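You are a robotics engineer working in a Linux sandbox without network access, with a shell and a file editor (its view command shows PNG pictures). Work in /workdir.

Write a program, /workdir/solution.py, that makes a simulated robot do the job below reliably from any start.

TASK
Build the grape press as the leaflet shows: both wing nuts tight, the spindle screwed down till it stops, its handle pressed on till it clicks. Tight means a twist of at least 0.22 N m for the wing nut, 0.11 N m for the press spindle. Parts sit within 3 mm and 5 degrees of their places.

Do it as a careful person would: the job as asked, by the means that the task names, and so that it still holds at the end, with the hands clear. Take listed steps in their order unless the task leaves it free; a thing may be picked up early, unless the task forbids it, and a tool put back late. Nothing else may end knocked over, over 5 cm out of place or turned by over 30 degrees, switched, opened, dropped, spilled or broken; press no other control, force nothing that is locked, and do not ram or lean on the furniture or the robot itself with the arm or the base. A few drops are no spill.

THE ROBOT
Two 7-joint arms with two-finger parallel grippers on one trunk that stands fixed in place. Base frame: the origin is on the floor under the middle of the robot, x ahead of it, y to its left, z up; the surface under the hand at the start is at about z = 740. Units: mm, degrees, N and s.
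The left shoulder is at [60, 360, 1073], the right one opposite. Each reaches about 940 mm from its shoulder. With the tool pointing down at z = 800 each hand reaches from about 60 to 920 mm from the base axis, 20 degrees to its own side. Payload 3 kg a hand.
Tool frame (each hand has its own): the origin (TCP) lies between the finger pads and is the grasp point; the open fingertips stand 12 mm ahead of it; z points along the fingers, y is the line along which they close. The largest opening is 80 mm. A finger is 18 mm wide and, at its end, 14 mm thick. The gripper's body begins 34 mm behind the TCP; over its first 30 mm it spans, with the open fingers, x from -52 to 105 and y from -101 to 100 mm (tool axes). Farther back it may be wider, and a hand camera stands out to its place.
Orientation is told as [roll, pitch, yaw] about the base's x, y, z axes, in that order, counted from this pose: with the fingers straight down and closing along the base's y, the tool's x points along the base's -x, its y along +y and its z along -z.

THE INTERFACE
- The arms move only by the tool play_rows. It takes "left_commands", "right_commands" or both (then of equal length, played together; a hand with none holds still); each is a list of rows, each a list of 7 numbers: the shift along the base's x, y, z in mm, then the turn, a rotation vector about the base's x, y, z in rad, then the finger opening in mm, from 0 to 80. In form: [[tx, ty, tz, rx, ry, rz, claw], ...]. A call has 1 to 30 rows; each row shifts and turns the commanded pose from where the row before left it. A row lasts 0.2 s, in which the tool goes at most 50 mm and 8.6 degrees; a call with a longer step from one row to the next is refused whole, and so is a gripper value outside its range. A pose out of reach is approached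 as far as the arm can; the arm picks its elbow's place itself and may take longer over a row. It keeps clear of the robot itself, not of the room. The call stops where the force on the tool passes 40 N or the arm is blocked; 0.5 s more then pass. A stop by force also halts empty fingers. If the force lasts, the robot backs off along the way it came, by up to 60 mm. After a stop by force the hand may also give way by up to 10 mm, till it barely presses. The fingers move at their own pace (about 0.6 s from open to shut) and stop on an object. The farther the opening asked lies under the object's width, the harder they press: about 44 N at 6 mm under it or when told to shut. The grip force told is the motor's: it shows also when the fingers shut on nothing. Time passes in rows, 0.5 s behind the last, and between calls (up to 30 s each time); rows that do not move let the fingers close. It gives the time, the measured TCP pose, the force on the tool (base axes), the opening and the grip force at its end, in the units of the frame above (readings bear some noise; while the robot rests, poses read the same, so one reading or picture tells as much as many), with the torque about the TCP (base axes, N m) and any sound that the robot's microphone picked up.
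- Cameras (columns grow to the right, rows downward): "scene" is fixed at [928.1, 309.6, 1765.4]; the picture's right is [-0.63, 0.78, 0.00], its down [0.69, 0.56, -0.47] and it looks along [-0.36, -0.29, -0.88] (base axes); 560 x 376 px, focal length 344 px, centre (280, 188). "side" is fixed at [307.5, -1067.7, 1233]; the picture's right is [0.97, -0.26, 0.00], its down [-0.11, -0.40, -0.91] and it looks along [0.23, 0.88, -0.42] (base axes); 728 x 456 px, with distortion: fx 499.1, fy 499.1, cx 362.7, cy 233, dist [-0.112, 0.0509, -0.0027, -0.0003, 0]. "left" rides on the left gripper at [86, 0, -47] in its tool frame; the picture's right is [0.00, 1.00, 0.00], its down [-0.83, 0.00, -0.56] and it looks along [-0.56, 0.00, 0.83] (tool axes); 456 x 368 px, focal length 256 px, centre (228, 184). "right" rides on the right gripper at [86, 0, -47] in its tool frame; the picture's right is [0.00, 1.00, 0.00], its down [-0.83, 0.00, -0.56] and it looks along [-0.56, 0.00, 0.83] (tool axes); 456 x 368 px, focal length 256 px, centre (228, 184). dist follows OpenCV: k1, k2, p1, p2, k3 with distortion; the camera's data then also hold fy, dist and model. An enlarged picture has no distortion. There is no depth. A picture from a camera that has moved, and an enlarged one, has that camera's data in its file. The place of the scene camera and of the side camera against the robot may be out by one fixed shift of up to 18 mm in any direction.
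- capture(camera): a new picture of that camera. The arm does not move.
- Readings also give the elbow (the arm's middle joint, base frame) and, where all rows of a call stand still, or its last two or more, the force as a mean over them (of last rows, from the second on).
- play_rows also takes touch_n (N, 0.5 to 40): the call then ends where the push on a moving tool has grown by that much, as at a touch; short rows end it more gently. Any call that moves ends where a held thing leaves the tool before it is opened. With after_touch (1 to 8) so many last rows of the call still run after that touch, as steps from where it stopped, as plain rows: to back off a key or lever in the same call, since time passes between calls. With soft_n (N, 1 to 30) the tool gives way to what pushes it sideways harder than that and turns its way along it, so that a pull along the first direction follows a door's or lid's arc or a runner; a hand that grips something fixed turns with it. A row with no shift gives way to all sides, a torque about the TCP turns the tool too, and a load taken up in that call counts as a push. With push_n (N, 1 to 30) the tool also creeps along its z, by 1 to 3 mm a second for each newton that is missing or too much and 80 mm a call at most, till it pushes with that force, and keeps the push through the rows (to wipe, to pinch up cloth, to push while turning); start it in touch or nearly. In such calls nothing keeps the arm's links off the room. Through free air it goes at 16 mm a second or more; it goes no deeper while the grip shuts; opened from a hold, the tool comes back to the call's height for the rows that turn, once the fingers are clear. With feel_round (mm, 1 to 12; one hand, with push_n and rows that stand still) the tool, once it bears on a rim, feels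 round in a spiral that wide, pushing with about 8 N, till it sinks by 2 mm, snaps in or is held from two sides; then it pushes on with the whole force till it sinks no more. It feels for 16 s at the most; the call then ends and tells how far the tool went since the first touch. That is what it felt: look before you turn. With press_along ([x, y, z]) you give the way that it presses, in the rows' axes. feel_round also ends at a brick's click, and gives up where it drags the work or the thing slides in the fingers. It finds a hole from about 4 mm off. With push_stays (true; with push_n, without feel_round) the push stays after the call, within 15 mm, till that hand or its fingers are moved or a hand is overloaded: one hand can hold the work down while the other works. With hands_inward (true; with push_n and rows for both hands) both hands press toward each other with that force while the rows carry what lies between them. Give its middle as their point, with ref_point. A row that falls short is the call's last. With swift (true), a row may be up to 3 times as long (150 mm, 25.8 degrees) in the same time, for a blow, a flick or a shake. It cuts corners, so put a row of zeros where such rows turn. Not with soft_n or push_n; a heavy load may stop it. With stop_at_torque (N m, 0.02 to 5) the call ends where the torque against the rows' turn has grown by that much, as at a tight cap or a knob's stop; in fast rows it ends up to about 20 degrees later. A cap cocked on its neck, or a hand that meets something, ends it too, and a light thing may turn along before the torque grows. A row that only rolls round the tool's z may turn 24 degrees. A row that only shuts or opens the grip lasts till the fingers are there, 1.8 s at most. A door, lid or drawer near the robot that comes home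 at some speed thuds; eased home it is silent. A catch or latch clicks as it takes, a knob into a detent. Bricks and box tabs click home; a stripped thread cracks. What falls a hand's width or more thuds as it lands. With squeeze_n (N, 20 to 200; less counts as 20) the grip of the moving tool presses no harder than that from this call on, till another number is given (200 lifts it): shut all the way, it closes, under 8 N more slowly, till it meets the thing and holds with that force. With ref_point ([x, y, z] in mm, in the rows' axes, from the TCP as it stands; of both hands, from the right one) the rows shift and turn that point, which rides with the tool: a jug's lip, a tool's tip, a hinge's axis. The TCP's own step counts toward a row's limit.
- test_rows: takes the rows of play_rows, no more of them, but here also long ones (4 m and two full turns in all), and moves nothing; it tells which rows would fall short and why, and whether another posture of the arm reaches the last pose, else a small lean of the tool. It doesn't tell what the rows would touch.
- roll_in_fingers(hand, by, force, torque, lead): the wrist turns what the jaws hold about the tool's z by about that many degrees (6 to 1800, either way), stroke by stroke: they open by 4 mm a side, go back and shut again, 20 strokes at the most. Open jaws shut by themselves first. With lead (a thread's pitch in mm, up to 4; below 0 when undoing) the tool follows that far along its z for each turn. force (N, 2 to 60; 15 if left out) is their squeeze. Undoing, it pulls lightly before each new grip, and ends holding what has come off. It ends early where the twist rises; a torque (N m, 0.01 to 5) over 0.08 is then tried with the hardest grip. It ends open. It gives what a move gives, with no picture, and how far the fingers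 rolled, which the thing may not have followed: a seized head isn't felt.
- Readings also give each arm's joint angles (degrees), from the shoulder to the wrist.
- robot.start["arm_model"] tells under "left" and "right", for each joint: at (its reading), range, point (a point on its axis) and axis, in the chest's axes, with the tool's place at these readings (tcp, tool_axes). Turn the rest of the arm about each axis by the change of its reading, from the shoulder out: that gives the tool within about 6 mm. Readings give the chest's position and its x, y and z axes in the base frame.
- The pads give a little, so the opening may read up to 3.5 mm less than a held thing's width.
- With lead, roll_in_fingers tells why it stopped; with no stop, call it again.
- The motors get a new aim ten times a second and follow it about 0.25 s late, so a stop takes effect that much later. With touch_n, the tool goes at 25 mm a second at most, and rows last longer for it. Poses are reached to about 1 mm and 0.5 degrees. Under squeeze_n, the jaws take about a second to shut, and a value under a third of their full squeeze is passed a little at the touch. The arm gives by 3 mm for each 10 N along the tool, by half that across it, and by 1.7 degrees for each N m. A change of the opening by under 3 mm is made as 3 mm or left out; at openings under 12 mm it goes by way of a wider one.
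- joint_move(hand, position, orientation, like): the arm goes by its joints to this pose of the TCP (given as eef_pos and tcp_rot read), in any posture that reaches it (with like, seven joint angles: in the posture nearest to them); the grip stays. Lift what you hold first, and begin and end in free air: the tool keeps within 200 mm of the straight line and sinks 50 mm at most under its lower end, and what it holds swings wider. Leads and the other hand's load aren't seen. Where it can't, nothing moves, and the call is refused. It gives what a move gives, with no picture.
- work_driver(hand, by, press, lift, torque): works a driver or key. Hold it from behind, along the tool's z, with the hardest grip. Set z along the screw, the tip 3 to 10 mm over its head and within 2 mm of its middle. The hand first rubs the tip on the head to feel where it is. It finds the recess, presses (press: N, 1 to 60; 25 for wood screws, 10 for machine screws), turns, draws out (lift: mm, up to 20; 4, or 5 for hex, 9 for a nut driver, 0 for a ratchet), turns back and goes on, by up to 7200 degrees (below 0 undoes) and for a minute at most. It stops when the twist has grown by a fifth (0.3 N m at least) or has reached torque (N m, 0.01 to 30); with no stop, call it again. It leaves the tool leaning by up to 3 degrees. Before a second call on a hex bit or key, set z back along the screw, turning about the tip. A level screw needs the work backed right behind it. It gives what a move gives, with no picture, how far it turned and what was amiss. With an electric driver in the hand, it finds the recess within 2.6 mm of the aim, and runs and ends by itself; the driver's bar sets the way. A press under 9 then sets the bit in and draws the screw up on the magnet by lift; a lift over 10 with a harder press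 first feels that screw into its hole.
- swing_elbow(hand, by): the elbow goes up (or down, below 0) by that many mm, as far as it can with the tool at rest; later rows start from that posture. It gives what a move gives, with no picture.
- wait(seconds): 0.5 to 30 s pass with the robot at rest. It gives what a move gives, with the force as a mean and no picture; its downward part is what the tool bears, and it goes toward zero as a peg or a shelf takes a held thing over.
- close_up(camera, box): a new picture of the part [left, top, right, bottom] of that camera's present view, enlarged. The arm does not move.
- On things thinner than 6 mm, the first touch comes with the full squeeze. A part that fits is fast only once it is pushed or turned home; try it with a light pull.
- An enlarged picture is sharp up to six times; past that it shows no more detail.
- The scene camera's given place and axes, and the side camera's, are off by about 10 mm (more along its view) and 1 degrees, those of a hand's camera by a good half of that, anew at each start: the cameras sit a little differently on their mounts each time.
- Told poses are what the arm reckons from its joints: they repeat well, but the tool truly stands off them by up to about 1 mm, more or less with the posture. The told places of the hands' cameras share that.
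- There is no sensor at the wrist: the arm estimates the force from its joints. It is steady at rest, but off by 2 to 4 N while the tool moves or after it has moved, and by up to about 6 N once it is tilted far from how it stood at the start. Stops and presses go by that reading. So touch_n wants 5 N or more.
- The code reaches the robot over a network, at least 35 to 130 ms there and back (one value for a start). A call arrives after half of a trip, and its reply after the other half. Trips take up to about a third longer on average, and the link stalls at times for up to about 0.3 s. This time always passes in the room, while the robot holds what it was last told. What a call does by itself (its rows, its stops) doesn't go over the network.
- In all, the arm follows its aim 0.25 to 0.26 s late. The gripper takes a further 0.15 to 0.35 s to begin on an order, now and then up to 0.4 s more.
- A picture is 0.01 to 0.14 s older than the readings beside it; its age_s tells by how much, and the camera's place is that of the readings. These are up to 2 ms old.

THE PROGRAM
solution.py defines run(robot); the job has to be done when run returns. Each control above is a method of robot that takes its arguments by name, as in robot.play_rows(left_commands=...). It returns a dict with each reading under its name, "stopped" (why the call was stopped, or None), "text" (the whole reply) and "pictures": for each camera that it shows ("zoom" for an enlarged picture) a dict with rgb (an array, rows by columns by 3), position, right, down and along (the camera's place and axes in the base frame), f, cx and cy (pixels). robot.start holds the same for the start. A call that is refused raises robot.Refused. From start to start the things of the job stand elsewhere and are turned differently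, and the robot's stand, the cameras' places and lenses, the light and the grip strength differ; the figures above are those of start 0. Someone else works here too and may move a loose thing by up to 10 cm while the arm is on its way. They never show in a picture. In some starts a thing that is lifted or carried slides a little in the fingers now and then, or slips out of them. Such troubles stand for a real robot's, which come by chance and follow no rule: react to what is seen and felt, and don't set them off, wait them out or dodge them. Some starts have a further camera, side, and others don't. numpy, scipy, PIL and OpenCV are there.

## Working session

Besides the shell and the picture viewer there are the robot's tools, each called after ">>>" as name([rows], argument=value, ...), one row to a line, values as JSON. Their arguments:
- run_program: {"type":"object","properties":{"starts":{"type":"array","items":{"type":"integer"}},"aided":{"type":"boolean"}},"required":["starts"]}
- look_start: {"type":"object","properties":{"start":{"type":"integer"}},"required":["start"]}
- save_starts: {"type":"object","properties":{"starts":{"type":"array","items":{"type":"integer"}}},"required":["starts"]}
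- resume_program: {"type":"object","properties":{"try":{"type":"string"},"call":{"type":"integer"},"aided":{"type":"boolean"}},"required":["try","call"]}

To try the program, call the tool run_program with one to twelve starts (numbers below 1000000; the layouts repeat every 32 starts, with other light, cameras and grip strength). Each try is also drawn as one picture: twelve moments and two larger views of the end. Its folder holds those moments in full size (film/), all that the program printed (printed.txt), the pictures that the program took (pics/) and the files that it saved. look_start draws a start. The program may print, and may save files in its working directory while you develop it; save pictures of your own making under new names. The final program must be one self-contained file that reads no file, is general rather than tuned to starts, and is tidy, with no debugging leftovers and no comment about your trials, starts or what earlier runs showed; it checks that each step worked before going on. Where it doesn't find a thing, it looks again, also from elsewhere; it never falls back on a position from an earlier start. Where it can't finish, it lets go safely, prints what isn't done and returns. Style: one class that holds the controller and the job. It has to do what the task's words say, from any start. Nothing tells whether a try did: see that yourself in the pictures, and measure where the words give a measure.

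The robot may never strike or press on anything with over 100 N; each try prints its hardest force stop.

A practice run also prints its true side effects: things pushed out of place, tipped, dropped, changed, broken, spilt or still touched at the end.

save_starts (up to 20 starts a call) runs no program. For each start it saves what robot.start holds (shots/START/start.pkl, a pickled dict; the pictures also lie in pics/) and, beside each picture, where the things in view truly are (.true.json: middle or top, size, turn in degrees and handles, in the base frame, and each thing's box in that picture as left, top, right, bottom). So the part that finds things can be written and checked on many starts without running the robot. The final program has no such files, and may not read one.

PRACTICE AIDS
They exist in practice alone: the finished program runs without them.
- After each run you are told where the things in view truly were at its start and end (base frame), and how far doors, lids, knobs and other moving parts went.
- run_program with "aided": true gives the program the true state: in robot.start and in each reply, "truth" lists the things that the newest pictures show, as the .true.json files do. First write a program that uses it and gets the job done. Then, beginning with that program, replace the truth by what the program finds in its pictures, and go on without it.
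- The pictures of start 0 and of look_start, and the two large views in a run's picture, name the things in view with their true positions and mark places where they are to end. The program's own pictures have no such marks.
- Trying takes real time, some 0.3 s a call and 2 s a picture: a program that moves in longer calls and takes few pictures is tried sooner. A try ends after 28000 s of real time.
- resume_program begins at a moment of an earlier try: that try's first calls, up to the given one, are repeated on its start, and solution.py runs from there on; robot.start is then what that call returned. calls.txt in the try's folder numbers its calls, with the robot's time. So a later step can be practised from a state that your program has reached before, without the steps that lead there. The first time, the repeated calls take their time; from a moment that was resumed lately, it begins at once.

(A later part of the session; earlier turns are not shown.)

```bash
cd /workdir; cat src/f_plan.py
```

```text
# Grips, and the room that the hand has for them.

ROUND = tuple(range(0, 360, 15))
# For each kind, best first: the spot between the pads, the yaws of the jaws, the width, the steepest pitch
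# at which the grip serves to mount the part and, for a part that lies on its side, rolls about its x axis.
GRIPS = {
    "stave": [((0, 0, 68), (0, 180), 14, 23), ((0, 0, 64), (90, 270), 30, -1), ((0, 0, 91), (0, 180), 6, 16),
              *[((0, 0, z), yaws, width, -1) for z in (45, 22, 6) for yaws, width in (((0, 180), 14), ((90, 270), 30))],
              ((0, 0, 86), (90, 270), 30, -1)],
    "ram": [((0, 0, 64), ROUND, 22, 16), ((0, 0, 46), ROUND, 22, -1)],
    "hoop": [((0, 73, 10), (90, 270), 8, 16), ((0, -73, 10), (90, 270), 8, 16),
             *[(carry(turn("z", yaw), (0, 58, 10)), (yaw, yaw + 180), 5, -1) for yaw in (45, 90, 135, 225, 270, 315)]],
    "sleeve": [((0, 0, 32), ROUND, 23, 53), ((0, 0, 20), ROUND, 23, -1)],
    "beam": [((0, 0, 12), (0, 180), 34, 16), ((25, 0, 12), (0, 180), 34, 8), ((-25, 0, 12), (0, 180), 34, 8),
             *[((x, 0, 12), (0, 180), 34, -1) for x in (50, -50, 80, -80)],
             *[((x, y, 9), (0, 180), 18, -1, 90) for x in (26, -26, 60, -60) for y in (11, -11)]],
    "nut": [((0, 0, 15), (90, 270), 38, 8), ((0, 0, 9), (0, 180, -25, 25, 155, 205), 18, 8),
            *[((x, 0, 14), (0, 180), 4, -1) for x in (19, -19)],
            ((0, 0, 14.5), [yaw + off for yaw in (90, 270) for off in (-20, -13, -7, 7, 13, 20)], 38, -1), ((0, 0, 12), ROUND, 38, -1)],
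    "spindle": [((0, 0, 67), ROUND, 27, 53), ((0, 0, 42), ROUND, 13, -1), ((0, 0, 20), ROUND, 13, -1)],
    "handle": [((0, 0, 12), (0, 180), 24, 0), ((0, 0, 12), (-25, 25, 155, 205), 24, -1),
               *[((x, 0, 12), (0, 180), width, -1, *range(0, 180, 15)) for x, width in ((27, 8), (-27, 8), (49, 14), (-49, 14))]],
}
# The yaws by which a kind looks the same.
ALIKE = {"ram": ROUND, "sleeve": ROUND, "spindle": ROUND}
MARGINS, CELL, CORNER, CELLS = (3, 6, 12, 21), 1.5, np.array([-200.0, -1100.0]), np.array([1000, 1470])


def box_skin(boxes, spacing):
    points = []
    for low, high in boxes:
        counts = np.ceil((high - low) / spacing).astype(int)
        steps = np.indices(counts + 1).reshape(3, -1).T
        points.append(low + steps[((steps == 0) | (steps == counts)).any(axis=1)] * (high - low) / counts)
    return np.vstack(points)


@cache
def hand_skin(opening):
    """Points on the fingers and on the rest of the hand."""
    boxes = hand_boxes(opening)
    return box_skin(boxes[:6], 4), box_skin(boxes[6:], 8)


def wrist_skin(arm, joints):
    """Points on the underside of the wrist and of the forearm, which bulges to the robot's middle."""
    points, axes = arm_pose(arm, joints)[2:]
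    back, inward = -axes[4] * np.sign(axes[4] @ (points[5] - points[3])), axes[5] * -np.sign(arm.axes[5, 1] * arm.shoulder[1])
    balls = np.array([(0, -15, 52), (0, 30, 52), (0, 70, 54), (60, 90, 42), (120, 92, 36), (180, 65, 42), (225, 25, 55), (270, 0, 60)])
    middles = points[5] + balls[:, :1] * back + balls[:, 1:2] * inward
    return (middles[:, None] + balls[:, 2, None, None] * lathe((1, 0), (0.87, -0.5), (0.5, -0.87), (0, -1), sides=12)).reshape(-1, 3)


def cells_of(points):
    return tuple(np.clip(np.round((points[:, :2] - CORNER) / CELL).astype(int), 0, CELLS - 1).T)


def relief_of(things):
    """For each margin, a map of the heights that keep that far from the things."""
    top = np.zeros(CELLS, np.uint16)
    for thing in things:
        points = carry(thing.frame, SHAPES[thing.kind].skin)
        np.maximum.at(top, cells_of(points), np.uint16(10 * points[:, 2]))
    maps = []
    for inner, margin in zip((0, *MARGINS), MARGINS):
        top = cv2.dilate(top, cv2.getStructuringElement(cv2.MORPH_ELLIPSE, (2 * round((margin - inner) / CELL) + 1,) * 2))
        maps.append(np.maximum(top / np.float32(10) + np.float32(margin / 2), np.float32(BENCH_Z + 1.2)))
    return maps


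def headroom(heights, points):
    return (points[:, 2] - heights[cells_of(points)]).min()


def hand_headroom(relief, tool, opening, grade=0):
    """How far the hand stays over a relief, with the margins of a grade from 0 to 2."""
    fingers, body = hand_skin(opening)
    return min(headroom(relief[grade], carry(tool, fingers)), headroom(relief[grade + 1], carry(tool, body) - (0, 0, 2)))


def lean_of(tool):
    return 180 - tilt_of(tool)


@cache
def all_grips(kind):
    return [Item(frame=shift(spot) @ turn("x", roll) @ tool_frame((0, 0, 0), yaw, pitch), width=width, pitch=abs(pitch),
                 mounts=abs(pitch) <= steepest, cost=4 * min(rank, 1 + rank / 3))
            for rank, (spot, yaws, width, steepest, *rolls) in enumerate(GRIPS[kind])
            for roll, yaw, pitch in product(rolls or [0], yaws, np.arange(-180, 180, 7.5))]


def hand_passes(frame, kind, grip, opening):
    """Whether the open hand can come straight down to a grip on a thing, and leave it so."""
    points = carry(frame, SHAPES[kind].skin[::2])
    boxes, back = hand_boxes(opening), inverse(frame @ grip)
    return all(box_distance(carry(back, points - (0, 0, rise)), boxes).min() > 0.5 for rise in (8, 20, 35, 55))


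def grip_with_room(thing, grip, relief):
    """The grip with an opening that there is room for, raised or off the middle as far as that takes; or None."""
    for spare, off in ((16, 0), (9, 0), (8, 4.5), (8, -4.5)):
        tool = thing.frame @ grip.frame @ shift(off, 0, -2)
        rise = max(0.0, 0.01 - hand_headroom(relief, tool, grip.width + spare))
        raised = inverse(thing.frame) @ shift(0, 0, rise) @ tool
        spot = carry(inverse(raised), grip.frame[:3, 3])
        if abs(spot[0]) < 7.5 and abs(spot[1]) < 2 and spot[2] < 9.6:
            gaps = box_distance(carry(inverse(raised), SHAPES[thing.kind].skin), hand_boxes(grip.width + 3))
            if gaps[:6].min() > 0 and gaps[6:].min() > 3 and hand_passes(thing.frame, thing.kind, raised, grip.width + spare):
                cost = grip.cost + 0.15 * rise + 0.3 * (16 - spare) + abs(off)
                return Item(**{**vars(grip), "frame": raised, "opening": grip.width + spare, "cost": cost})
    return None


def free_spots(relief, bench, outlines):
    """Places on the bench and, for each of some sets of points round a place, how much room they have to spare there."""
    room = cv2.distanceTransform(np.uint8(relief[0] < BENCH_Z + 2), cv2.DIST_L2, 3) * CELL
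    spots = np.mgrid[bench[0, 0]:bench[1, 0]:25, bench[0, 1]:bench[1, 1]:25].reshape(2, -1).T
    spares = []
    for outline in outlines:
        points = (spots[:, None] + np.unique(np.round(outline[:, :2] / 8), axis=0) * 8).reshape(-1, 2)
        spares.append(np.minimum(room[cells_of(points)], inside_by(bench, points) - 20).reshape(len(spots), -1).min(axis=1))
    return spots, np.array(spares)


def roll_out(kind, downs):
    """For a part that is let go with one of these of its own directions pointing down, the one that points down in the end."""
    arms = SHAPES[kind].corners - probes_of(kind).centre
    for _ in range(3000):
        lowest = arms[(downs @ arms.T).argmax(axis=-1)]
        downs = unit(downs - 0.01 * unit(lowest - downs * (lowest * downs).sum(axis=-1, keepdims=True)))
    return downs


def tipping_frames(thing):
    """Frames just over the level 0 from which an overturned part falls back toward its foot; the surest and gentlest first."""
    kind, ways = thing.kind, []
    downs = np.array([[turn(axis, angle + error)[:3, :3] @ -thing.frame[2, :3] for error in (0, -7, 7)]
                      for axis, angle in product("xy", np.arange(-120, 121, 7.5))])
    for (down, *_), ends in zip(downs, roll_out(kind, downs)):
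        start, end = lying(kind, down), max((lying(kind, end) for end in ends), key=tilt_of)
        fall = (carry(start, probes_of(kind).centre) - carry(end, probes_of(kind).centre))[2]
        if tilt_of(end) < tilt_of(thing.frame) - 28:
            ways += [(tilt_of(end) + 0.6 * abs(tilt_of(start) - tilt_of(end)) + fall + drop, shift(0, 0, drop) @ start)
                     for drop in (0, 6, 14, 24, 36) if fall + drop < 65]
    return [frame for _, frame in sorted(ways, key=lambda way: way[0])]


def tidied(kind, frame):
    """The same pose told in a standard way: parts with like ends have the upper end as their top,
    and round parts have their x axis level."""
    if kind in ("hoop", "sleeve") and frame[2, 2] < -0.1:
        frame = frame @ nudged(np.eye(4), np.radians([0, 0, 0, 0, 180, 0]), SHAPES[kind].middle)
    if kind in ALIKE:
        level = np.cross(frame[:3, 2], (0, 0, 1) if tilt_of(frame) > 20 else (0, -1, 0))
        frame = frame @ turn("z", heading(level @ frame[:3, :3]))
    return frame


def skin_of(thing):
    return carry(thing.frame, SHAPES[thing.kind].skin)


def neighbours(thing, others, reach):
    """Those of the others that come within a reach of a thing, nearest first."""
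    tree = cKDTree(skin_of(thing))
    gaps = [tree.query(skin_of(other), distance_upper_bound=reach)[0].min() for other in others]
    return [others[k] for k in np.argsort(gaps) if gaps[k] < reach and others[k] is not thing]


def catches_on(points, other, margin):
    """Whether points that are lifted straight up come within a margin of a thing that they are now clear of."""
    points = points[~near_to(other, points, margin + 1)]
    return any(near_to(other, points + (0, 0, rise), margin).any() for rise in range(5, 75, 5))


def slides_free(points, slide, others):
    """Whether points slide without going into any of the things."""
    for other in others:
        clear = points[~near_to(other, points, -0.5)]
        if any(near_to(other, clear + share * slide, -1.0).any() for share in (0.15, 0.4, 0.7, 1.0)):
            return False
    return True


def ways_out(thing, fixed, loose):
    """Level slides, shortest first, after which a thing can be lifted clear of all that hangs over it."""
    points, near = skin_of(thing)[::2], neighbours(thing, fixed, 60)
    if not any(catches_on(points, other, 2.5) for other in near):
        return [np.zeros(3)]
    others = near + neighbours(thing, loose, 60)
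    slides = (length * turn("z", yaw)[:3, 0] for length in (8, 16, 28, 44, 64) for yaw in range(0, 360, 30))
    return list(islice((slide for slide in slides if not any(catches_on(points + slide, other, 4) for other in near)
                        and slides_free(points, slide, others)), 4))


def touches_on(thing):
    """Frames in which the shut fingertips, or their edge, bear on the top of a thing; upright and near its middle first."""
    points, middle = skin_of(thing), carry(thing.frame, probes_of(thing.kind).centre)
    tops = points[points[:, 2] > points[:, 2].max() - 15]
    spots = tops[np.unique(np.round((tops - middle)[:, :2] / 6), axis=0, return_index=True)[1]]
    spots = sorted(spots, key=lambda spot: np.linalg.norm((spot - middle)[:2]))
    for pitch, spot, yaw in product((0, -20, 20, -35, 35, -50, 50), spots, range(0, 360, 30)):
        aside = np.abs(carry(inverse(tool_frame(spot, yaw)), tops)[:, :2])
        under, well_under = (tops[(aside < half).all(axis=1), 2].max(initial=0)
                             for half in ([(7, 16.5), (2, 10.5)] if pitch else [(11, 16.5), (5, 10.5)]))
        if well_under > under - 1:
            yield tool_frame((*spot[:2], under), yaw, pitch) @ shift(9 * np.sign(pitch), 0, -11.8)


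# The steps of the leaflet.  For each kind: its places on the base, the thing that it is laid to, how high
# over its place it first meets the press, and how high the straight way down ends.
BEAM_Z = ROD_STEP + 36
RAM_TOP = PLATEAU_Z + 83
STEPS = {
    "stave": Item(places=[turn("z", 22.5 + 45 * k) @ shift(SOCKET_RADIUS, 0, SOCKET_FLOOR) @ turn("z", 90) for k in range(8)],
                  guide="base", entry=PLATEAU_Z - SOCKET_FLOOR, stop=0),
    "ram": Item(places=[shift(0, 0, PLATEAU_Z)], guide="base", entry=SOCKET_FLOOR + 95 - PLATEAU_Z, stop=0),
    "hoop": Item(places=[shift(0, 0, SOCKET_FLOOR + 79) @ turn("z", 90)], guide="base", entry=16, stop=0),
    "sleeve": Item(places=[shift(0, y, ROD_STEP) for y in (-ROD_Y, ROD_Y)], guide="base", entry=ROD_TOP - ROD_STEP, stop=6.5),
    "beam": Item(places=[shift(0, 0, BEAM_Z) @ turn("z", 90)], guide="base", entry=ROD_TOP - BEAM_Z, stop=0),
    "nut": Item(places=[shift(0, y, BEAM_Z + 18) for y in (-ROD_Y, ROD_Y)], guide="base", entry=ROD_TOP - BEAM_Z - 18, stop=8),
    "spindle": Item(places=[shift(0, 0, RAM_TOP)], guide="beam", entry=BEAM_Z + 24 - RAM_TOP, stop=16.3),
    "handle": Item(places=[shift(0, 0, RAM_TOP + 74) @ turn("z", 90)], guide="beam", entry=12, stop=1.5),
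}
# A thread is started by this turn in the grip that brought the part.
FIRST_STROKE = 50
# For the parts that are screwed: the height, width and opening of the grip, the thread's pitch, the turn
# of a stroke, and the twist (N m) to end with.
THREADS = {"nut": Item(spot=16, width=18, opening=47, pitch=1.3, stroke=180, torque=0.55),
           "spindle": Item(spot=67, width=27, opening=38, pitch=4.0, stroke=270, torque=0.25)}
# The parts that are driven home once they are put on.
DRIVEN = (*THREADS, "handle")


def sits(kind, frame, place, rise=0.0):
    """Whether a part sits on its place, or over it by up to a rise."""
    local = inverse(place) @ tidied(kind, frame)
    yaw = wrap(heading(local[:, 0]), 180) * (kind in ("stave", "hoop", "beam"))
    return np.hypot(*local[:2, 3]) < 2.8 and -2.8 < local[2, 3] < rise + 2.8 and max(tilt_of(local), abs(yaw)) < 5
```

```bash
cd /workdir; cat src/h_job.py
```

```text
    # Planning.

    def hold_cost(self, hand, tool, opening, relief, stroke=0):
        """What it costs to have a hand at a frame, to turn it there by a stroke and to lift it; inf where it can't be."""
        if lean_of(tool) > 61 or hand_headroom(relief, tool, opening) < -0.6:
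            return np.inf
        joints = self.posture(hand, tool)
        aside = -1 if joints is None else self.room_aside(hand, tool, joints)
        if aside < 0:
            return np.inf
        wrist = wrist_skin(self.arms[hand], joints)
        if headroom(relief[1], wrist) < 5:
            return np.inf
        if any(self.posture(hand, shift(0, 0, rise) @ tool, 2) is None for rise in (90, max(0, 1000 - tool[2, 3]))):
            return np.inf
        turned = joints if not stroke else self.posture(hand, nudged(tool, np.radians([0, 0, 0, 0, 0, -stroke]), tool[:3, 3]))
        if turned is None or abs(turned[6] - joints[6]) > np.pi:
            return np.inf
        limits = np.degrees(np.abs(self.arms[hand].limits - np.array([joints, turned])[..., None]).min(axis=(0, 2)))
        strain = max(0, 25 - (limits - (0, 0, 0, 20, 0, 0, 0)).min())
        tight = sum(hand_headroom(relief, tool, opening, grade) < -0.6 for grade in (1, 2))
        return (3 * tight + 0.2 * strain + 0.2 * max(0, 30 - headroom(relief[3], wrist)) + 0.15 * max(0, 60 - aside)
                + self.balk_cost(hand, tool))

    def picks(self, thing, suits, relief, slides):
        """The ways to pick a thing up with the grips that suit, each with the least that it costs; cheapest first."""
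        if thing is self.held:
            yield from [Item(hand=self.hand, grip=thing.grip, slide=np.zeros(3), least=0, cost=0)] * bool(suits(thing.grip))
            return
        options = []
        for grip in filter(suits, all_grips(thing.kind)):
            tool = thing.frame @ grip.frame
            if tool[2, 2] < -0.49 and abs(tool[2, 1]) < 0.57:
                least = grip.cost + 0.12 * lean_of(tool) + 12 * abs(tool[2, 1])
                options += [(least + 2 * (hand != self.hand), hand, grip) for hand in HANDS
                            if np.linalg.norm(carry(tool, (0, 0, -207)) - self.arms[hand].shoulder) < 810]
        for least, hand, grip in sorted(options, key=lambda option: option[0]):
            fitted = grip_with_room(thing, grip, relief)
            cost = self.hold_cost(hand, thing.frame @ fitted.frame, fitted.opening, relief) if fitted else np.inf
            for slide in slides * bool(cost < np.inf):
                if not slide.any() or self.hold_cost(hand, shift(slide) @ thing.frame @ fitted.frame, grip.width, relief) < np.inf:
                    yield Item(hand=hand, grip=fitted, slide=slide, least=least, cost=least + cost + fitted.cost - grip.cost)
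                    break

    def best_move(self, kind, picks, seats, relief):
        """The cheapest of the picks together with a seat that it reaches, or None."""
        best, costs = Item(cost=np.inf), {}
        for pick in picks if seats else ():
            if pick.least + 1.5 + min(seat.cost for seat in seats) > best.cost:
                break
            for seat in seats * (seats[0].tips or hand_passes(seats[0].frame, kind, pick.grip.frame, pick.grip.width + 9)):
                for yaw in seat.yaws:
                    goal = seat.frame @ turn("z", yaw)
                    tool = goal @ pick.grip.frame
                    least = pick.cost + seat.cost + 0.12 * lean_of(tool)
                    if least + 0.5 < best.cost:
                        release = pick.grip.width + (35 if seat.tips and abs(tool[2, 1]) < 0.1 else 9)
                        key = pick.hand, release, (np.round(tool, 1) + 0.0).tobytes()
                        if key not in costs:
                            costs[key] = self.hold_cost(pick.hand, tool, release - 1, relief, seat.stroke)
                        cost = least + costs[key]
                        if cost < best.cost and cost + seat.onward() < best.cost:
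                            best = Item(**{**vars(pick), "seat": seat, "goal": goal, "release": release, "cost": cost + seat.onward()})
        return best if best.cost < np.inf else None

    def open_places(self, kind):
        """The places on the press that still lack a part of this kind."""
        taken = [thing.frame[:2, 3] for thing in self.fixed if thing.kind == kind]
        places = [self.first("base").frame @ place for place in STEPS[kind].places]
        return [place for place in places if all(np.linalg.norm(place[:2, 3] - other) > 15 for other in taken)]

    def press_to_come(self, kind):
        """The parts that the press will have gained when the last one of a kind is due."""
        kinds = list(STEPS)[:list(STEPS).index(kind) + (kind in COUNTS)]
        return [Item(kind=earlier, frame=place) for earlier in kinds for place in self.open_places(earlier)]

    def press_seats(self, kind):
        step = STEPS[kind]
        return [Item(place=place, frame=place @ shift(0, 0, step.stop), entry=step.entry - step.stop, cost=0, onward=lambda: 0,
                     yaws=ROUND if kind in ("nut", *ALIKE) else (0, 180), stroke=FIRST_STROKE * (kind in THREADS), tips=False)
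                for place in self.open_places(kind)]

    def mounting_hands(self, thing):
        """The hands that could take a part to the press, were it well placed for them."""
        grips = [Item(**{**vars(grip), "frame": grip.frame @ shift(0, 0, -2)}) for grip in all_grips(thing.kind)
                 if grip.mounts and grip.pitch < 16][:20]
        return [hand for hand in HANDS if self.best_move(thing.kind, [Item(hand=hand, grip=grip, least=0, cost=0) for grip in grips],
                                                         self.press_seats(thing.kind), self.relief(thing))]

    def bench_seats(self, thing, rest, tips):
        """Free places on the bench where a thing can rest so, or tip over, and from where a hand can take it on to the press."""
        body, base = SHAPES[thing.kind], self.first("base").frame[:3, 3]
        relief = relief_of(self.things(thing) + self.press_to_come(thing.kind))
        hands = self.mounting_hands(thing) or HANDS
        ways = [turn("z", yaw) @ shift(carry(rest, body.middle) * (-1, -1, 0)) @ rest for yaw in range(0, 360, 30)]
        spots, spares = free_spots(relief, self.bench, [carry(way, body.skin) for way in ways])
        reaches = np.array([np.linalg.norm(spots - self.arms[hand].shoulder[:2], axis=1) for hand in hands])
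        strain = np.abs(reaches - 540).min(axis=0)
        from_press, from_here = (np.linalg.norm(spots - point[:2], axis=1) for point in (base, middle_of(thing)))
        costs = (0.1 * np.maximum(100 - spares, 0) + 0.006 * (from_press + from_here) + 0.02 * np.maximum(strain - 60, 0)
                 + 0.1 * np.maximum(230 - from_press, 0) + 0.2 * np.maximum(100 - from_here, 0) + 1000 * ((strain > 200) | (spares < 18)))
        costs += sum(100 * (np.linalg.norm(spots - spot, axis=1) < 100) for spot in self.shunned)
        grips = sorted(all_grips(thing.kind), key=lambda grip: max(lean_of(rest @ grip.frame), grip.pitch) + 3 * grip.cost
                       + 100 * abs((rest @ grip.frame)[2, 1]))[:2 * (not tips)]

        def onward(frame):
            fitted = filter(None, (grip_with_room(Item(kind=thing.kind, frame=frame), grip, relief) for grip in grips))
            return min([self.hold_cost(hand, frame @ grip.frame, grip.opening, relief) for grip in fitted for hand in hands] + [40 * (not tips)])

        seats = []
        while len(seats) < 120 and costs.min() < 1000:
            best = costs.min(axis=0).argmin()
            for way, cost in zip(ways, costs[:, best]):
                frame = shift(*spots[best], BENCH_Z) @ way
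                seats += [Item(place=None, frame=frame, entry=0, cost=cost, onward=cache(partial(onward, frame)),
                               yaws=(0,), stroke=0, tips=tips)] * bool(cost < 1000)
            costs[:, np.linalg.norm(spots - spots[best], axis=1) < 90] = 1000
        return seats

    def move_to_bench(self, thing, rest, tips, relief, slides):
        """The best move that brings a thing to the bench, to rest so or to tip over from there.  Or None."""
        def suits(grip):
            tool = rest @ grip.frame
            if tool[2, 2] > -0.49 or not tips:
                return tool[2, 2] < -0.49 and abs(tool[2, 1]) < 0.57
            return carry(tool, box_corners(hand_boxes(grip.width + 8)))[..., 2].min() > -2

        picks = list(islice(self.picks(thing, suits, relief, slides), 12))
        return self.best_move(thing.kind, picks, self.bench_seats(thing, rest, tips), relief) if picks else None

    def plan(self, thing, mount):
        """The next move for a thing: to its place if that is asked for and can be, else to where it is better to take,
        and more upright if that can be.  None where it can't be picked up."""
        kind, relief = thing.kind, self.relief(thing)
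        slides = ways_out(thing, self.fixed, self.loose) if thing is not self.held else []
        if mount:
            move = self.best_move(kind, self.picks(thing, lambda grip: grip.mounts, relief, slides), self.press_seats(kind), relief)
            if move:
                return move
        rests = [tidied(kind, rest) for rest in probes_of(kind).rests if kind != "spindle" or 60 < tilt_of(rest) < 95]
        rests = [max(rest, rest @ turn("z", 180), key=lambda way: way[2, :3] @ thing.frame[2, :3]) for rest in rests]
        nearest = max(rests, key=lambda rest: rest[2, :3] @ thing.frame[2, :3])
        ways = [(rest, False) for rest in sorted(rests, key=tilt_of) if rest is not nearest and tilt_of(rest) < tilt_of(thing.frame) - 45]
        if kind in ("beam", "nut", "handle") and tilt_of(nearest) > 45:
            ways += [(frame, True) for frame in tipping_frames(thing)]
        ways.insert(len(ways) * bool(tilt_of(nearest) > 1), (nearest, False))
        return next(filter(None, (self.move_to_bench(thing, rest, tips, relief, slides) for rest, tips in ways)), None)

    def ease_of(self, thing, others):
        """The least that it costs to pick a thing up from among some others."""
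        picks = self.picks(thing, lambda grip: True, relief_of(others), ways_out(thing, self.fixed, []))
        return min((pick.cost for pick in islice(picks, 10)), default=np.inf)

    def gets_shut_in(self, thing):
        """Whether the growing press will make a part much harder to pick up."""
        if thing.shut_in is None:
            later = self.ease_of(thing, self.fixed + self.press_to_come(thing.kind))
            thing.shut_in = later > 9 and later >= self.ease_of(thing, self.fixed) + 4
        return thing.shut_in

    def plan_drag(self, thing):
        """A move that drags a thing, under the shut fingertips, to where it can be picked up.  Or None."""
        relief, points, near = self.relief(thing), skin_of(thing), neighbours(thing, self.things(), 110)
        touches = list(islice(((hand, tool) for tool in touches_on(thing) for hand in HANDS
                               if self.hold_cost(hand, tool, 0, relief) < np.inf), 40))
        room = cv2.distanceTransform(np.uint8(relief[0] < points[:, 2].min() + 3), cv2.DIST_L2, 3) * CELL
        slides = [length * turn("z", yaw)[:3, 0] for length in (25, 45, 75, 110) for yaw in range(0, 360, 20)]
        slides.sort(key=lambda slide: 0.15 * np.linalg.norm(slide) - np.minimum(room[cells_of(points + slide)], 40).mean())
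        for slide in slides:
            ways = (touch for touch in touches if all(
                self.hold_cost(touch[0], shift(share * slide) @ touch[1], 0, relief) < np.inf for share in (1, 0.3, 0.6)))
            if inside_by(self.bench, points + slide).min() > 20 and slides_free(points, slide, near) and (way := next(ways, None)):
                if self.ease_of(Item(kind=thing.kind, frame=shift(slide) @ thing.frame), self.fixed) < np.inf:
                    return Item(hand=way[0], grip=Item(frame=inverse(thing.frame) @ way[1], opening=0), slide=slide, seat=None)
        return None

    def move_toward(self, thing, due, depth):
        """The thing to move, with its move, so as to get on with a thing: itself, or what is in its way.  Or None."""
        close = neighbours(thing, self.loose, 110)
        in_way = [other for other in neighbours(thing, close, 60) if catches_on(skin_of(thing), other, 0)]
        if not in_way:
            move = self.plan(thing, thing.kind == due)
            if not move and depth and self.ease_of(thing, self.fixed) == np.inf:
                move = self.plan_drag(thing)
            if move:
                return thing, move
            if depth and self.ease_of(thing, self.fixed) < self.ease_of(thing, self.things(thing)):
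                in_way = sorted(close, key=lambda other: self.ease_of(thing, [one for one in self.things(thing) if one is not other]))
        options = (self.move_toward(other, due, depth - 1) for other in in_way if depth and other.moves < 3)
        return next(filter(None, options), None)

    def next_move(self, due):
        """The thing to move next, with its move, while parts of a kind are due.  Or None."""
        parts = [thing for thing in self.loose if thing.kind == due]
        for thing in sorted(filter(self.gets_shut_in, self.loose), key=lambda thing: thing.kind != due):
            option = self.move_toward(thing, due, 2)
            if option:
                return option
        options = list(filter(None, (self.move_toward(thing, due, 0) for thing in parts if tilt_of(thing.frame) < 20)))
        if options:
            return min(options, key=lambda option: option[1].cost + 5 * (option[1].hand != self.hand) + 30 * (option[1].seat.place is None))
        return next(filter(None, (self.move_toward(thing, due, depth) for depth in (0, 2) for thing in parts)), None)
```

```bash
cd /workdir; cat src/i_handle.py
```

```text
    # Handling.

    def grips(self, thing):
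        """Whether the jaws hold something as wide as the thing's grip.  A nut may turn in a grip that only moves it."""
        width = thing.grip.width
        narrowest = min(width, 18) if thing.kind == "nut" and not thing.grip.mounts else width
        return max(narrowest - 4.5, 1.2) < self.read("finger_gap") < width + 2.5

    def check_hold(self):
        """Measures how the held thing sits in the fingers."""
        held, tool = self.held, self.pose()
        held.frame = tool @ inverse(held.grip.frame)
        if not self.grips(held):
            raise RuntimeError(f"the {held.kind} has slipped")
        views = [self.close_view(held)]
        seen = fit_held(views, SHAPES[held.kind], held.frame, tool, 2 if held.kind in ("nut", "handle") else 0.3, placed(self.things(held)))
        self.keep("hold", views, held, seen)  #D
        self.note(f"hold {held.kind} {seen.score:.2f} len {seen.length:.0f} {delta(held.frame, seen.frame, tool)} gap {self.read('finger_gap')}")  #D
        if seen.score > 0.25:
            held.frame, held.grip.frame = seen.frame, inverse(seen.frame) @ tool

    def hover(self, hand, tool, opening):
        self.work_with(hand)
        self.opening[hand] = float(opening)
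        self.travel(self.over(tool), rest=3)

    def descend(self, tool, force=8):
        """Goes straight down to a frame, or till it touches.  Gives the height that is left."""
        above = shift(0, 0, self.aim[2, 3] - tool[2, 3]) @ tool
        if gap_between(self.aim, above) > 0.2 or angle_between(self.aim, above) > 0.2:
            self.glide(path(self.aim, above, 10))
        self.feel_toward(tool, force)
        return self.pose()[2, 3] - tool[2, 3]

    def lift_off(self):
        self.glide(path(self.aim, self.over(self.aim), 15), rest=3)

    def let_go(self, opening):
        if self.pose()[2, 3] > self.aim[2, 3] + 1.2:
            self.play([shift(0, 0, self.pose()[2, 3] - self.aim[2, 3]) @ self.aim])
        self.jaws(opening)
        self.held = None

    def pick(self, thing, move):
        tool = thing.frame @ move.grip.frame
        left = self.descend(tool)
        if left > 3.5:
            raise RuntimeError(f"something is in the way to the {thing.kind}")
        if self.aim[2, 3] > tool[2, 3] + 0.1:
            self.play([shift(0, 0, 1.5) @ self.aim])
        self.jaws(0)
        thing.grip = Item(**vars(move.grip))
        thing.grip.frame = thing.grip.frame @ shift(carry(inverse(tool), self.pose()[:3, 3]) * (1, 0, 1))
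        if not self.grips(thing):
            raise RuntimeError(f"the fingers missed the {thing.kind}")
        self.held = thing
        way = [shift(0, 0, 1.5) @ self.aim, shift(move.slide + (0, 0, 1.5)) @ self.aim] if move.slide.any() else []
        for stop in way + [shift(move.slide + (0, 0, 30)) @ self.aim]:
            if self.feel_toward(stop, 16):
                raise RuntimeError(f"the {thing.kind} has caught on something")
        self.lift_off()
        self.check_hold()

    def drag(self, thing, move):
        if self.descend(shift(0, 0, -4) @ thing.frame @ move.grip.frame) > 7:
            raise RuntimeError(f"something is in the way to the {thing.kind}")
        self.lose(thing, middle_of(thing) + move.slide / 2)
        self.play([self.aim] * 5 + path(self.aim, shift(move.slide) @ self.aim, 3), push_n=10, press_along=[0, 0, -1])
        self.glide(path(self.aim, shift(0, 0, 50) @ self.over(self.aim), 15))

    def sight_seat(self, move):
        """The frame that the held thing is to get, as the camera sees the press from close by."""
        if move.seat.place is None:
            return move.goal
        guide = self.first(STEPS[self.held.kind].guide)
        view = self.close_view(guide)
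        seen = fit([view], SHAPES[guide.kind], guide.frame, freedom(1.5, 1, 0.5, 0), 4, placed(self.things(guide)))
        self.keep("seat", [view], guide, seen)  #D
        self.note(f"seat {guide.kind} {seen.score:.2f} len {seen.length:.0f} {delta(guide.frame, seen.frame)}")  #D
        return seen.frame @ inverse(guide.frame) @ move.goal if seen.score > 0.3 else move.goal

    def insert(self, move):
        """Lowers the held thing onto its seat from just over it.  Tells whether it got there."""
        thing, above = self.held, shift(0, 0, move.seat.entry + 8)
        self.feel_toward(above @ move.goal @ thing.grip.frame)
        self.play([], rest=2)
        self.check_hold()
        goal = self.sight_seat(move)
        tool = goal @ thing.grip.frame
        self.glide(path(self.aim, above @ tool, 10))
        if move.seat.place is None:
            return self.descend(shift(0, 0, 0 if move.seat.tips else -4) @ tool, 7) < 10
        for _ in range(5):
            left = self.pose()[2, 3] - tool[2, 3]
            self.feel_toward(shift(0, 0, -left - 3 * (thing.kind != "sleeve")) @ self.aim, 14)
            self.note(f"put {thing.kind} {delta(tool, self.pose())} F {self.read('force')}")  #D
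            if self.pose()[2, 3] - tool[2, 3] < 2.8:
                return True
            if self.read("force")[2] > 6 or self.pose()[2, 3] - tool[2, 3] > left - 1.5:
                self.play([], rest=3, push_n=14, feel_round=3, press_along=[0, 0, -1])
                self.check_hold()
                self.note(f"FELT {thing.kind} left {thing.frame[2, 3] - goal[2, 3]:.1f} {delta(tool, self.pose())} F {self.read('force')}")  #D
                tool = shift(0, 0, goal[2, 3] - thing.frame[2, 3]) @ self.pose()
                if thing.frame[2, 3] - goal[2, 3] > move.seat.entry - 2:
                    break
        return self.pose()[2, 3] - tool[2, 3] < 2.8

    def put(self, move):
        thing, place = self.held, move.seat.place
        self.travel(self.over(shift(0, 0, move.seat.entry + 8) @ move.goal @ thing.grip.frame))
        self.heard = ""
        if not self.insert(move):
            self.shunned += [move.goal[:2, 3]] * (place is None)
            raise RuntimeError(f"the {thing.kind} does not go down to its seat")
        if move.seat.stroke:
            self.play([nudged(self.aim, share * np.r_[0, 0, -1.5, 0, 0, -np.radians(move.seat.stroke)], move.goal[:3, 3])
                       for share in np.linspace(0.1, 1, 10)], stop_at_torque=0.5)
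        released = self.pose() @ inverse(thing.grip.frame)
        self.let_go(move.release)
        if move.seat.tips:
            self.lose(thing, self.aim[:3, 3])
            self.feel_toward(self.aim @ shift(0, 0, -35), 16)
            return self.lift_off()
        if place is None:
            thing.frame, thing.resting, thing.shut_in = tidied(thing.kind, move.goal), True, False
        else:
            rise = STEPS[thing.kind].stop * (thing.kind in DRIVEN)
            yaw = heading((inverse(place) @ released)[:, 0]) * (thing.kind == "nut")
            thing.frame, thing.resting = place @ shift(0, 0, rise) @ turn("z", yaw), False
        self.lift_off()
        if place is None:
            self.confirm(thing)
        elif not self.is_there(thing):
            self.inspect(thing)

    def is_there(self, thing):
        """Whether a close look shows a part of the press sitting where it is thought to be."""
        view = self.close_view(thing)
        seen = track([view], SHAPES[thing.kind], thing.frame, freedom(3, 3, 3, 3), placed(self.things(thing)))
        self.keep("seated", [view], thing, seen)  #D
        self.note(f"seated {thing.kind} {seen.score:.2f} len {seen.length:.0f} {delta(thing.frame, seen.frame)}")  #D
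        return seen.score > 0.8 * PROOF[thing.kind] and sits(thing.kind, seen.frame, thing.frame)

    def set_down(self):
        """Lowers what the jaws hold onto a free part of the bench, however it sits, and lets go of it."""
        thing, start = self.held, self.aim
        outline = carry(start @ inverse(thing.grip.frame), SHAPES[thing.kind].skin) - start[:3, 3]
        spots, (spare,) = free_spots(self.relief(thing), self.bench, [outline])
        costs = np.linalg.norm(spots - start[:2, 3], axis=1) + 3 * np.maximum(100 - spare, 0)
        floor = BENCH_Z + 3 - min(carry(start, points)[:, 2].min() for points in hand_skin(40))
        lows = (shift(*(spot - start[:2, 3]), floor) @ start for spot in spots[spare > 18][np.argsort(costs[spare > 18])])
        low = next((low for low in lows if self.hold_cost(self.hand, low, 40, self.relief(thing)) < np.inf), None)
        if low is None:
            raise RuntimeError(f"there is no room to put the {thing.kind} down")
        self.travel(self.over(low))
        self.descend(low, 7)
        self.let_go(min(self.read("finger_gap") + 20, 80))
        self.lose(thing, low[:3, 3])
        self.lift_off()

    # Screwing and pressing.

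    def twist(self, by, sink=0.0, pace=15):
        """The frames that roll the tool, clockwise as seen from above, while it sinks."""
        shares = np.linspace(0, 1, int(abs(by) // pace) + 2)[1:]
        return [shift(0, 0, -sink * share) @ self.aim @ turn("z", by * share) for share in shares]

    def stroke_left(self, hand, roll, stroke):
        """How much is left, at this angle of the last joint, of a stroke in the middle of that joint's range."""
        return stroke / 2 + SIDE[hand] * (roll - np.degrees(self.arms[hand].limits[6].mean()))

    def tighten(self, thread):
        """Turns on in small steps.  Tells whether the twist got as high as it should; the arm's give measures it too."""
        twists = [0.0]
        told = []  #D
        for _ in range((310 - thread.stroke) // 10):
            self.play(self.twist(5), rest=3)
            give = wrap(heading(self.pose()[:, 0]) - heading(self.aim[:, 0]))
            twists.append((give / GIVE + self.read("ft_torque")[2]) / 2)
            told.append(f"{give / GIVE:.2f}/{self.read('ft_torque')[2]:.2f}")  #D
            if min(twists[-2:]) > thread.torque:
                break
        self.note(f"tighten {' '.join(told)} gap {self.read('finger_gap')}")  #D
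        return min(twists[-2:]) > thread.torque

    def screw_grip(self, thing):
        """The hand and the grip, square on a nut's hub or on the spindle's collar, for the longest first stroke."""
        thread, relief, options = THREADS[thing.kind], self.relief(thing), []
        for hand, yaw in product(HANDS, ROUND if thing.kind in ALIKE else (0, 180)):
            grip = tool_frame((0, 0, thread.spot), yaw)
            joints = self.posture(hand, thing.frame @ grip, 12)
            if joints is not None:
                left = self.stroke_left(hand, np.degrees(joints[6]), thread.stroke)
                cost = self.hold_cost(hand, shift(0, 0, 6) @ thing.frame @ grip, thread.opening, relief)
                options.append((cost + 0.02 * abs(left - thread.stroke) + 6 * (hand != self.hand) + 50 * (left < 30), hand, grip))
        if not options:
            raise RuntimeError(f"the {thing.kind} is out of reach")
        return min(options, key=lambda option: option[0])[1:]

    def sight_screwed(self, thing):
        """Measures the height and the yaw of a nut or of the spindle on the press."""
        views, others, winged = [self.close_view(thing)], placed(self.things(thing)), thing.kind == "nut"
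        guesses = [thing.place @ shift(0, 0, rise) @ turn("z", yaw)
                   for rise in np.arange(0, STEPS[thing.kind].stop + 1, 4) for yaw in range(0, 180 if winged else 1, 20)]
        fits = [fit(views, SHAPES[thing.kind], guess, freedom(0.7, 2, 10 * winged, 0), 4, others) for guess in [thing.frame, *guesses]]
        seen = max(fits, key=lambda found: found.score + 0.05 * (found is fits[0]))
        self.keep("height", views, thing, seen)  #D
        self.note(f"height {thing.kind} {seen.score:.2f} {delta(thing.frame, seen.frame)} over {seen.frame[2, 3] - thing.place[2, 3]:.1f} first {fits[0].score:.2f}")  #D
        if seen.score > PROOF[thing.kind]:
            thing.frame = seen.frame

    def screw_home(self, thing):
        """Screws a nut or the spindle down, stroke by stroke, till it is tight."""
        thread, planned = THREADS[thing.kind], thing.frame
        hand, grip = self.screw_grip(thing)
        self.hover(hand, planned @ grip, thread.opening)
        self.sight_screwed(thing)
        if angle_between(thing.frame, planned) > 20:
            return
        if self.descend(thing.frame @ grip) > 4:
            raise RuntimeError(f"something is in the way to the {thing.kind}")
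        lowest, tight, turned = thing.place[2, 3] + thread.spot, False, 0
        top = max(self.aim[2, 3] - 1, lowest)
        while not tight and turned < (top - lowest + 4) / thread.pitch * 360:
            by = self.stroke_left(hand, self.read("joint angles")[6], thread.stroke)
            if by < 25:
                self.jaws(thread.opening)
                back = self.twist(-thread.stroke + by * (thing.kind in ALIKE), pace=23)
                self.glide([shift(0, 0, 2) @ frame for frame in [self.aim, *back]] + back[-1:])
                by = thread.stroke + by * (thing.kind not in ALIKE)
            self.jaws(0)
            if not -5 < self.read("finger_gap") - thread.width < 8:
                raise RuntimeError(f"the fingers missed the {thing.kind}")
            start, sink = self.aim, self.aim[2, 3] - max(lowest, top - (turned + by) * thread.pitch / 360)
            if self.play(self.twist(by, sink), stop_at_torque=0.1 + thread.torque * 0.6):
                tight = self.tighten(thread)
            turned += max(10, wrap(heading(start[:, 0]) - heading(self.aim[:, 0]) - 160) + 160)
        self.note(f"turned {turned:.0f} tight {tight}")  #D
        tight = tight or self.tighten(thread)
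        thing.frame = thing.place @ turn("z", heading((inverse(thing.place) @ self.pose())[:, 0]) * (thing.kind == "nut"))
        before = self.pose(), self.read("ft_torque")[2]  #D
        self.let_go(thread.opening)
        self.note(f"sprang {delta(before[0], self.pose())} Tz {before[1]} -> {self.read('ft_torque')[2]}")  #D
        self.lift_off()
        self.sight_screwed(thing)
        if not tight or thing.frame[2, 3] - thing.place[2, 3] > 2.5:
            raise RuntimeError(f"the {thing.kind} is not tight")
        thing.home = True

    def press_home(self, thing):
        """Presses on the handle's hub with the shut fingertips till it clicks."""
        relief = self.relief(thing)
        tools = [(hand, thing.place @ tool_frame((0, 0, 31.8), yaw)) for hand in HANDS for yaw in ROUND]
        hand, tool = min(tools, key=lambda way: self.hold_cost(*way, 0, relief) + 6 * (way[0] != self.hand))
        if not self.clicked():
            self.hover(hand, tool, 0)
            self.descend(tool)
        for _ in range(14):
            if self.clicked() or self.read("force")[2] > 34:
                break
            self.play([shift(0, 0, -2) @ self.aim], rest=2)
            self.note(f"press {delta(tool, self.pose())} F {self.read('force')} {self.heard}")  #D
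        self.lift_off()
        if not self.clicked():
            raise RuntimeError("the handle has not clicked")
        thing.frame, thing.home = thing.place, True

    def clicked(self):
        return "snap" in self.heard or "click" in self.heard
```

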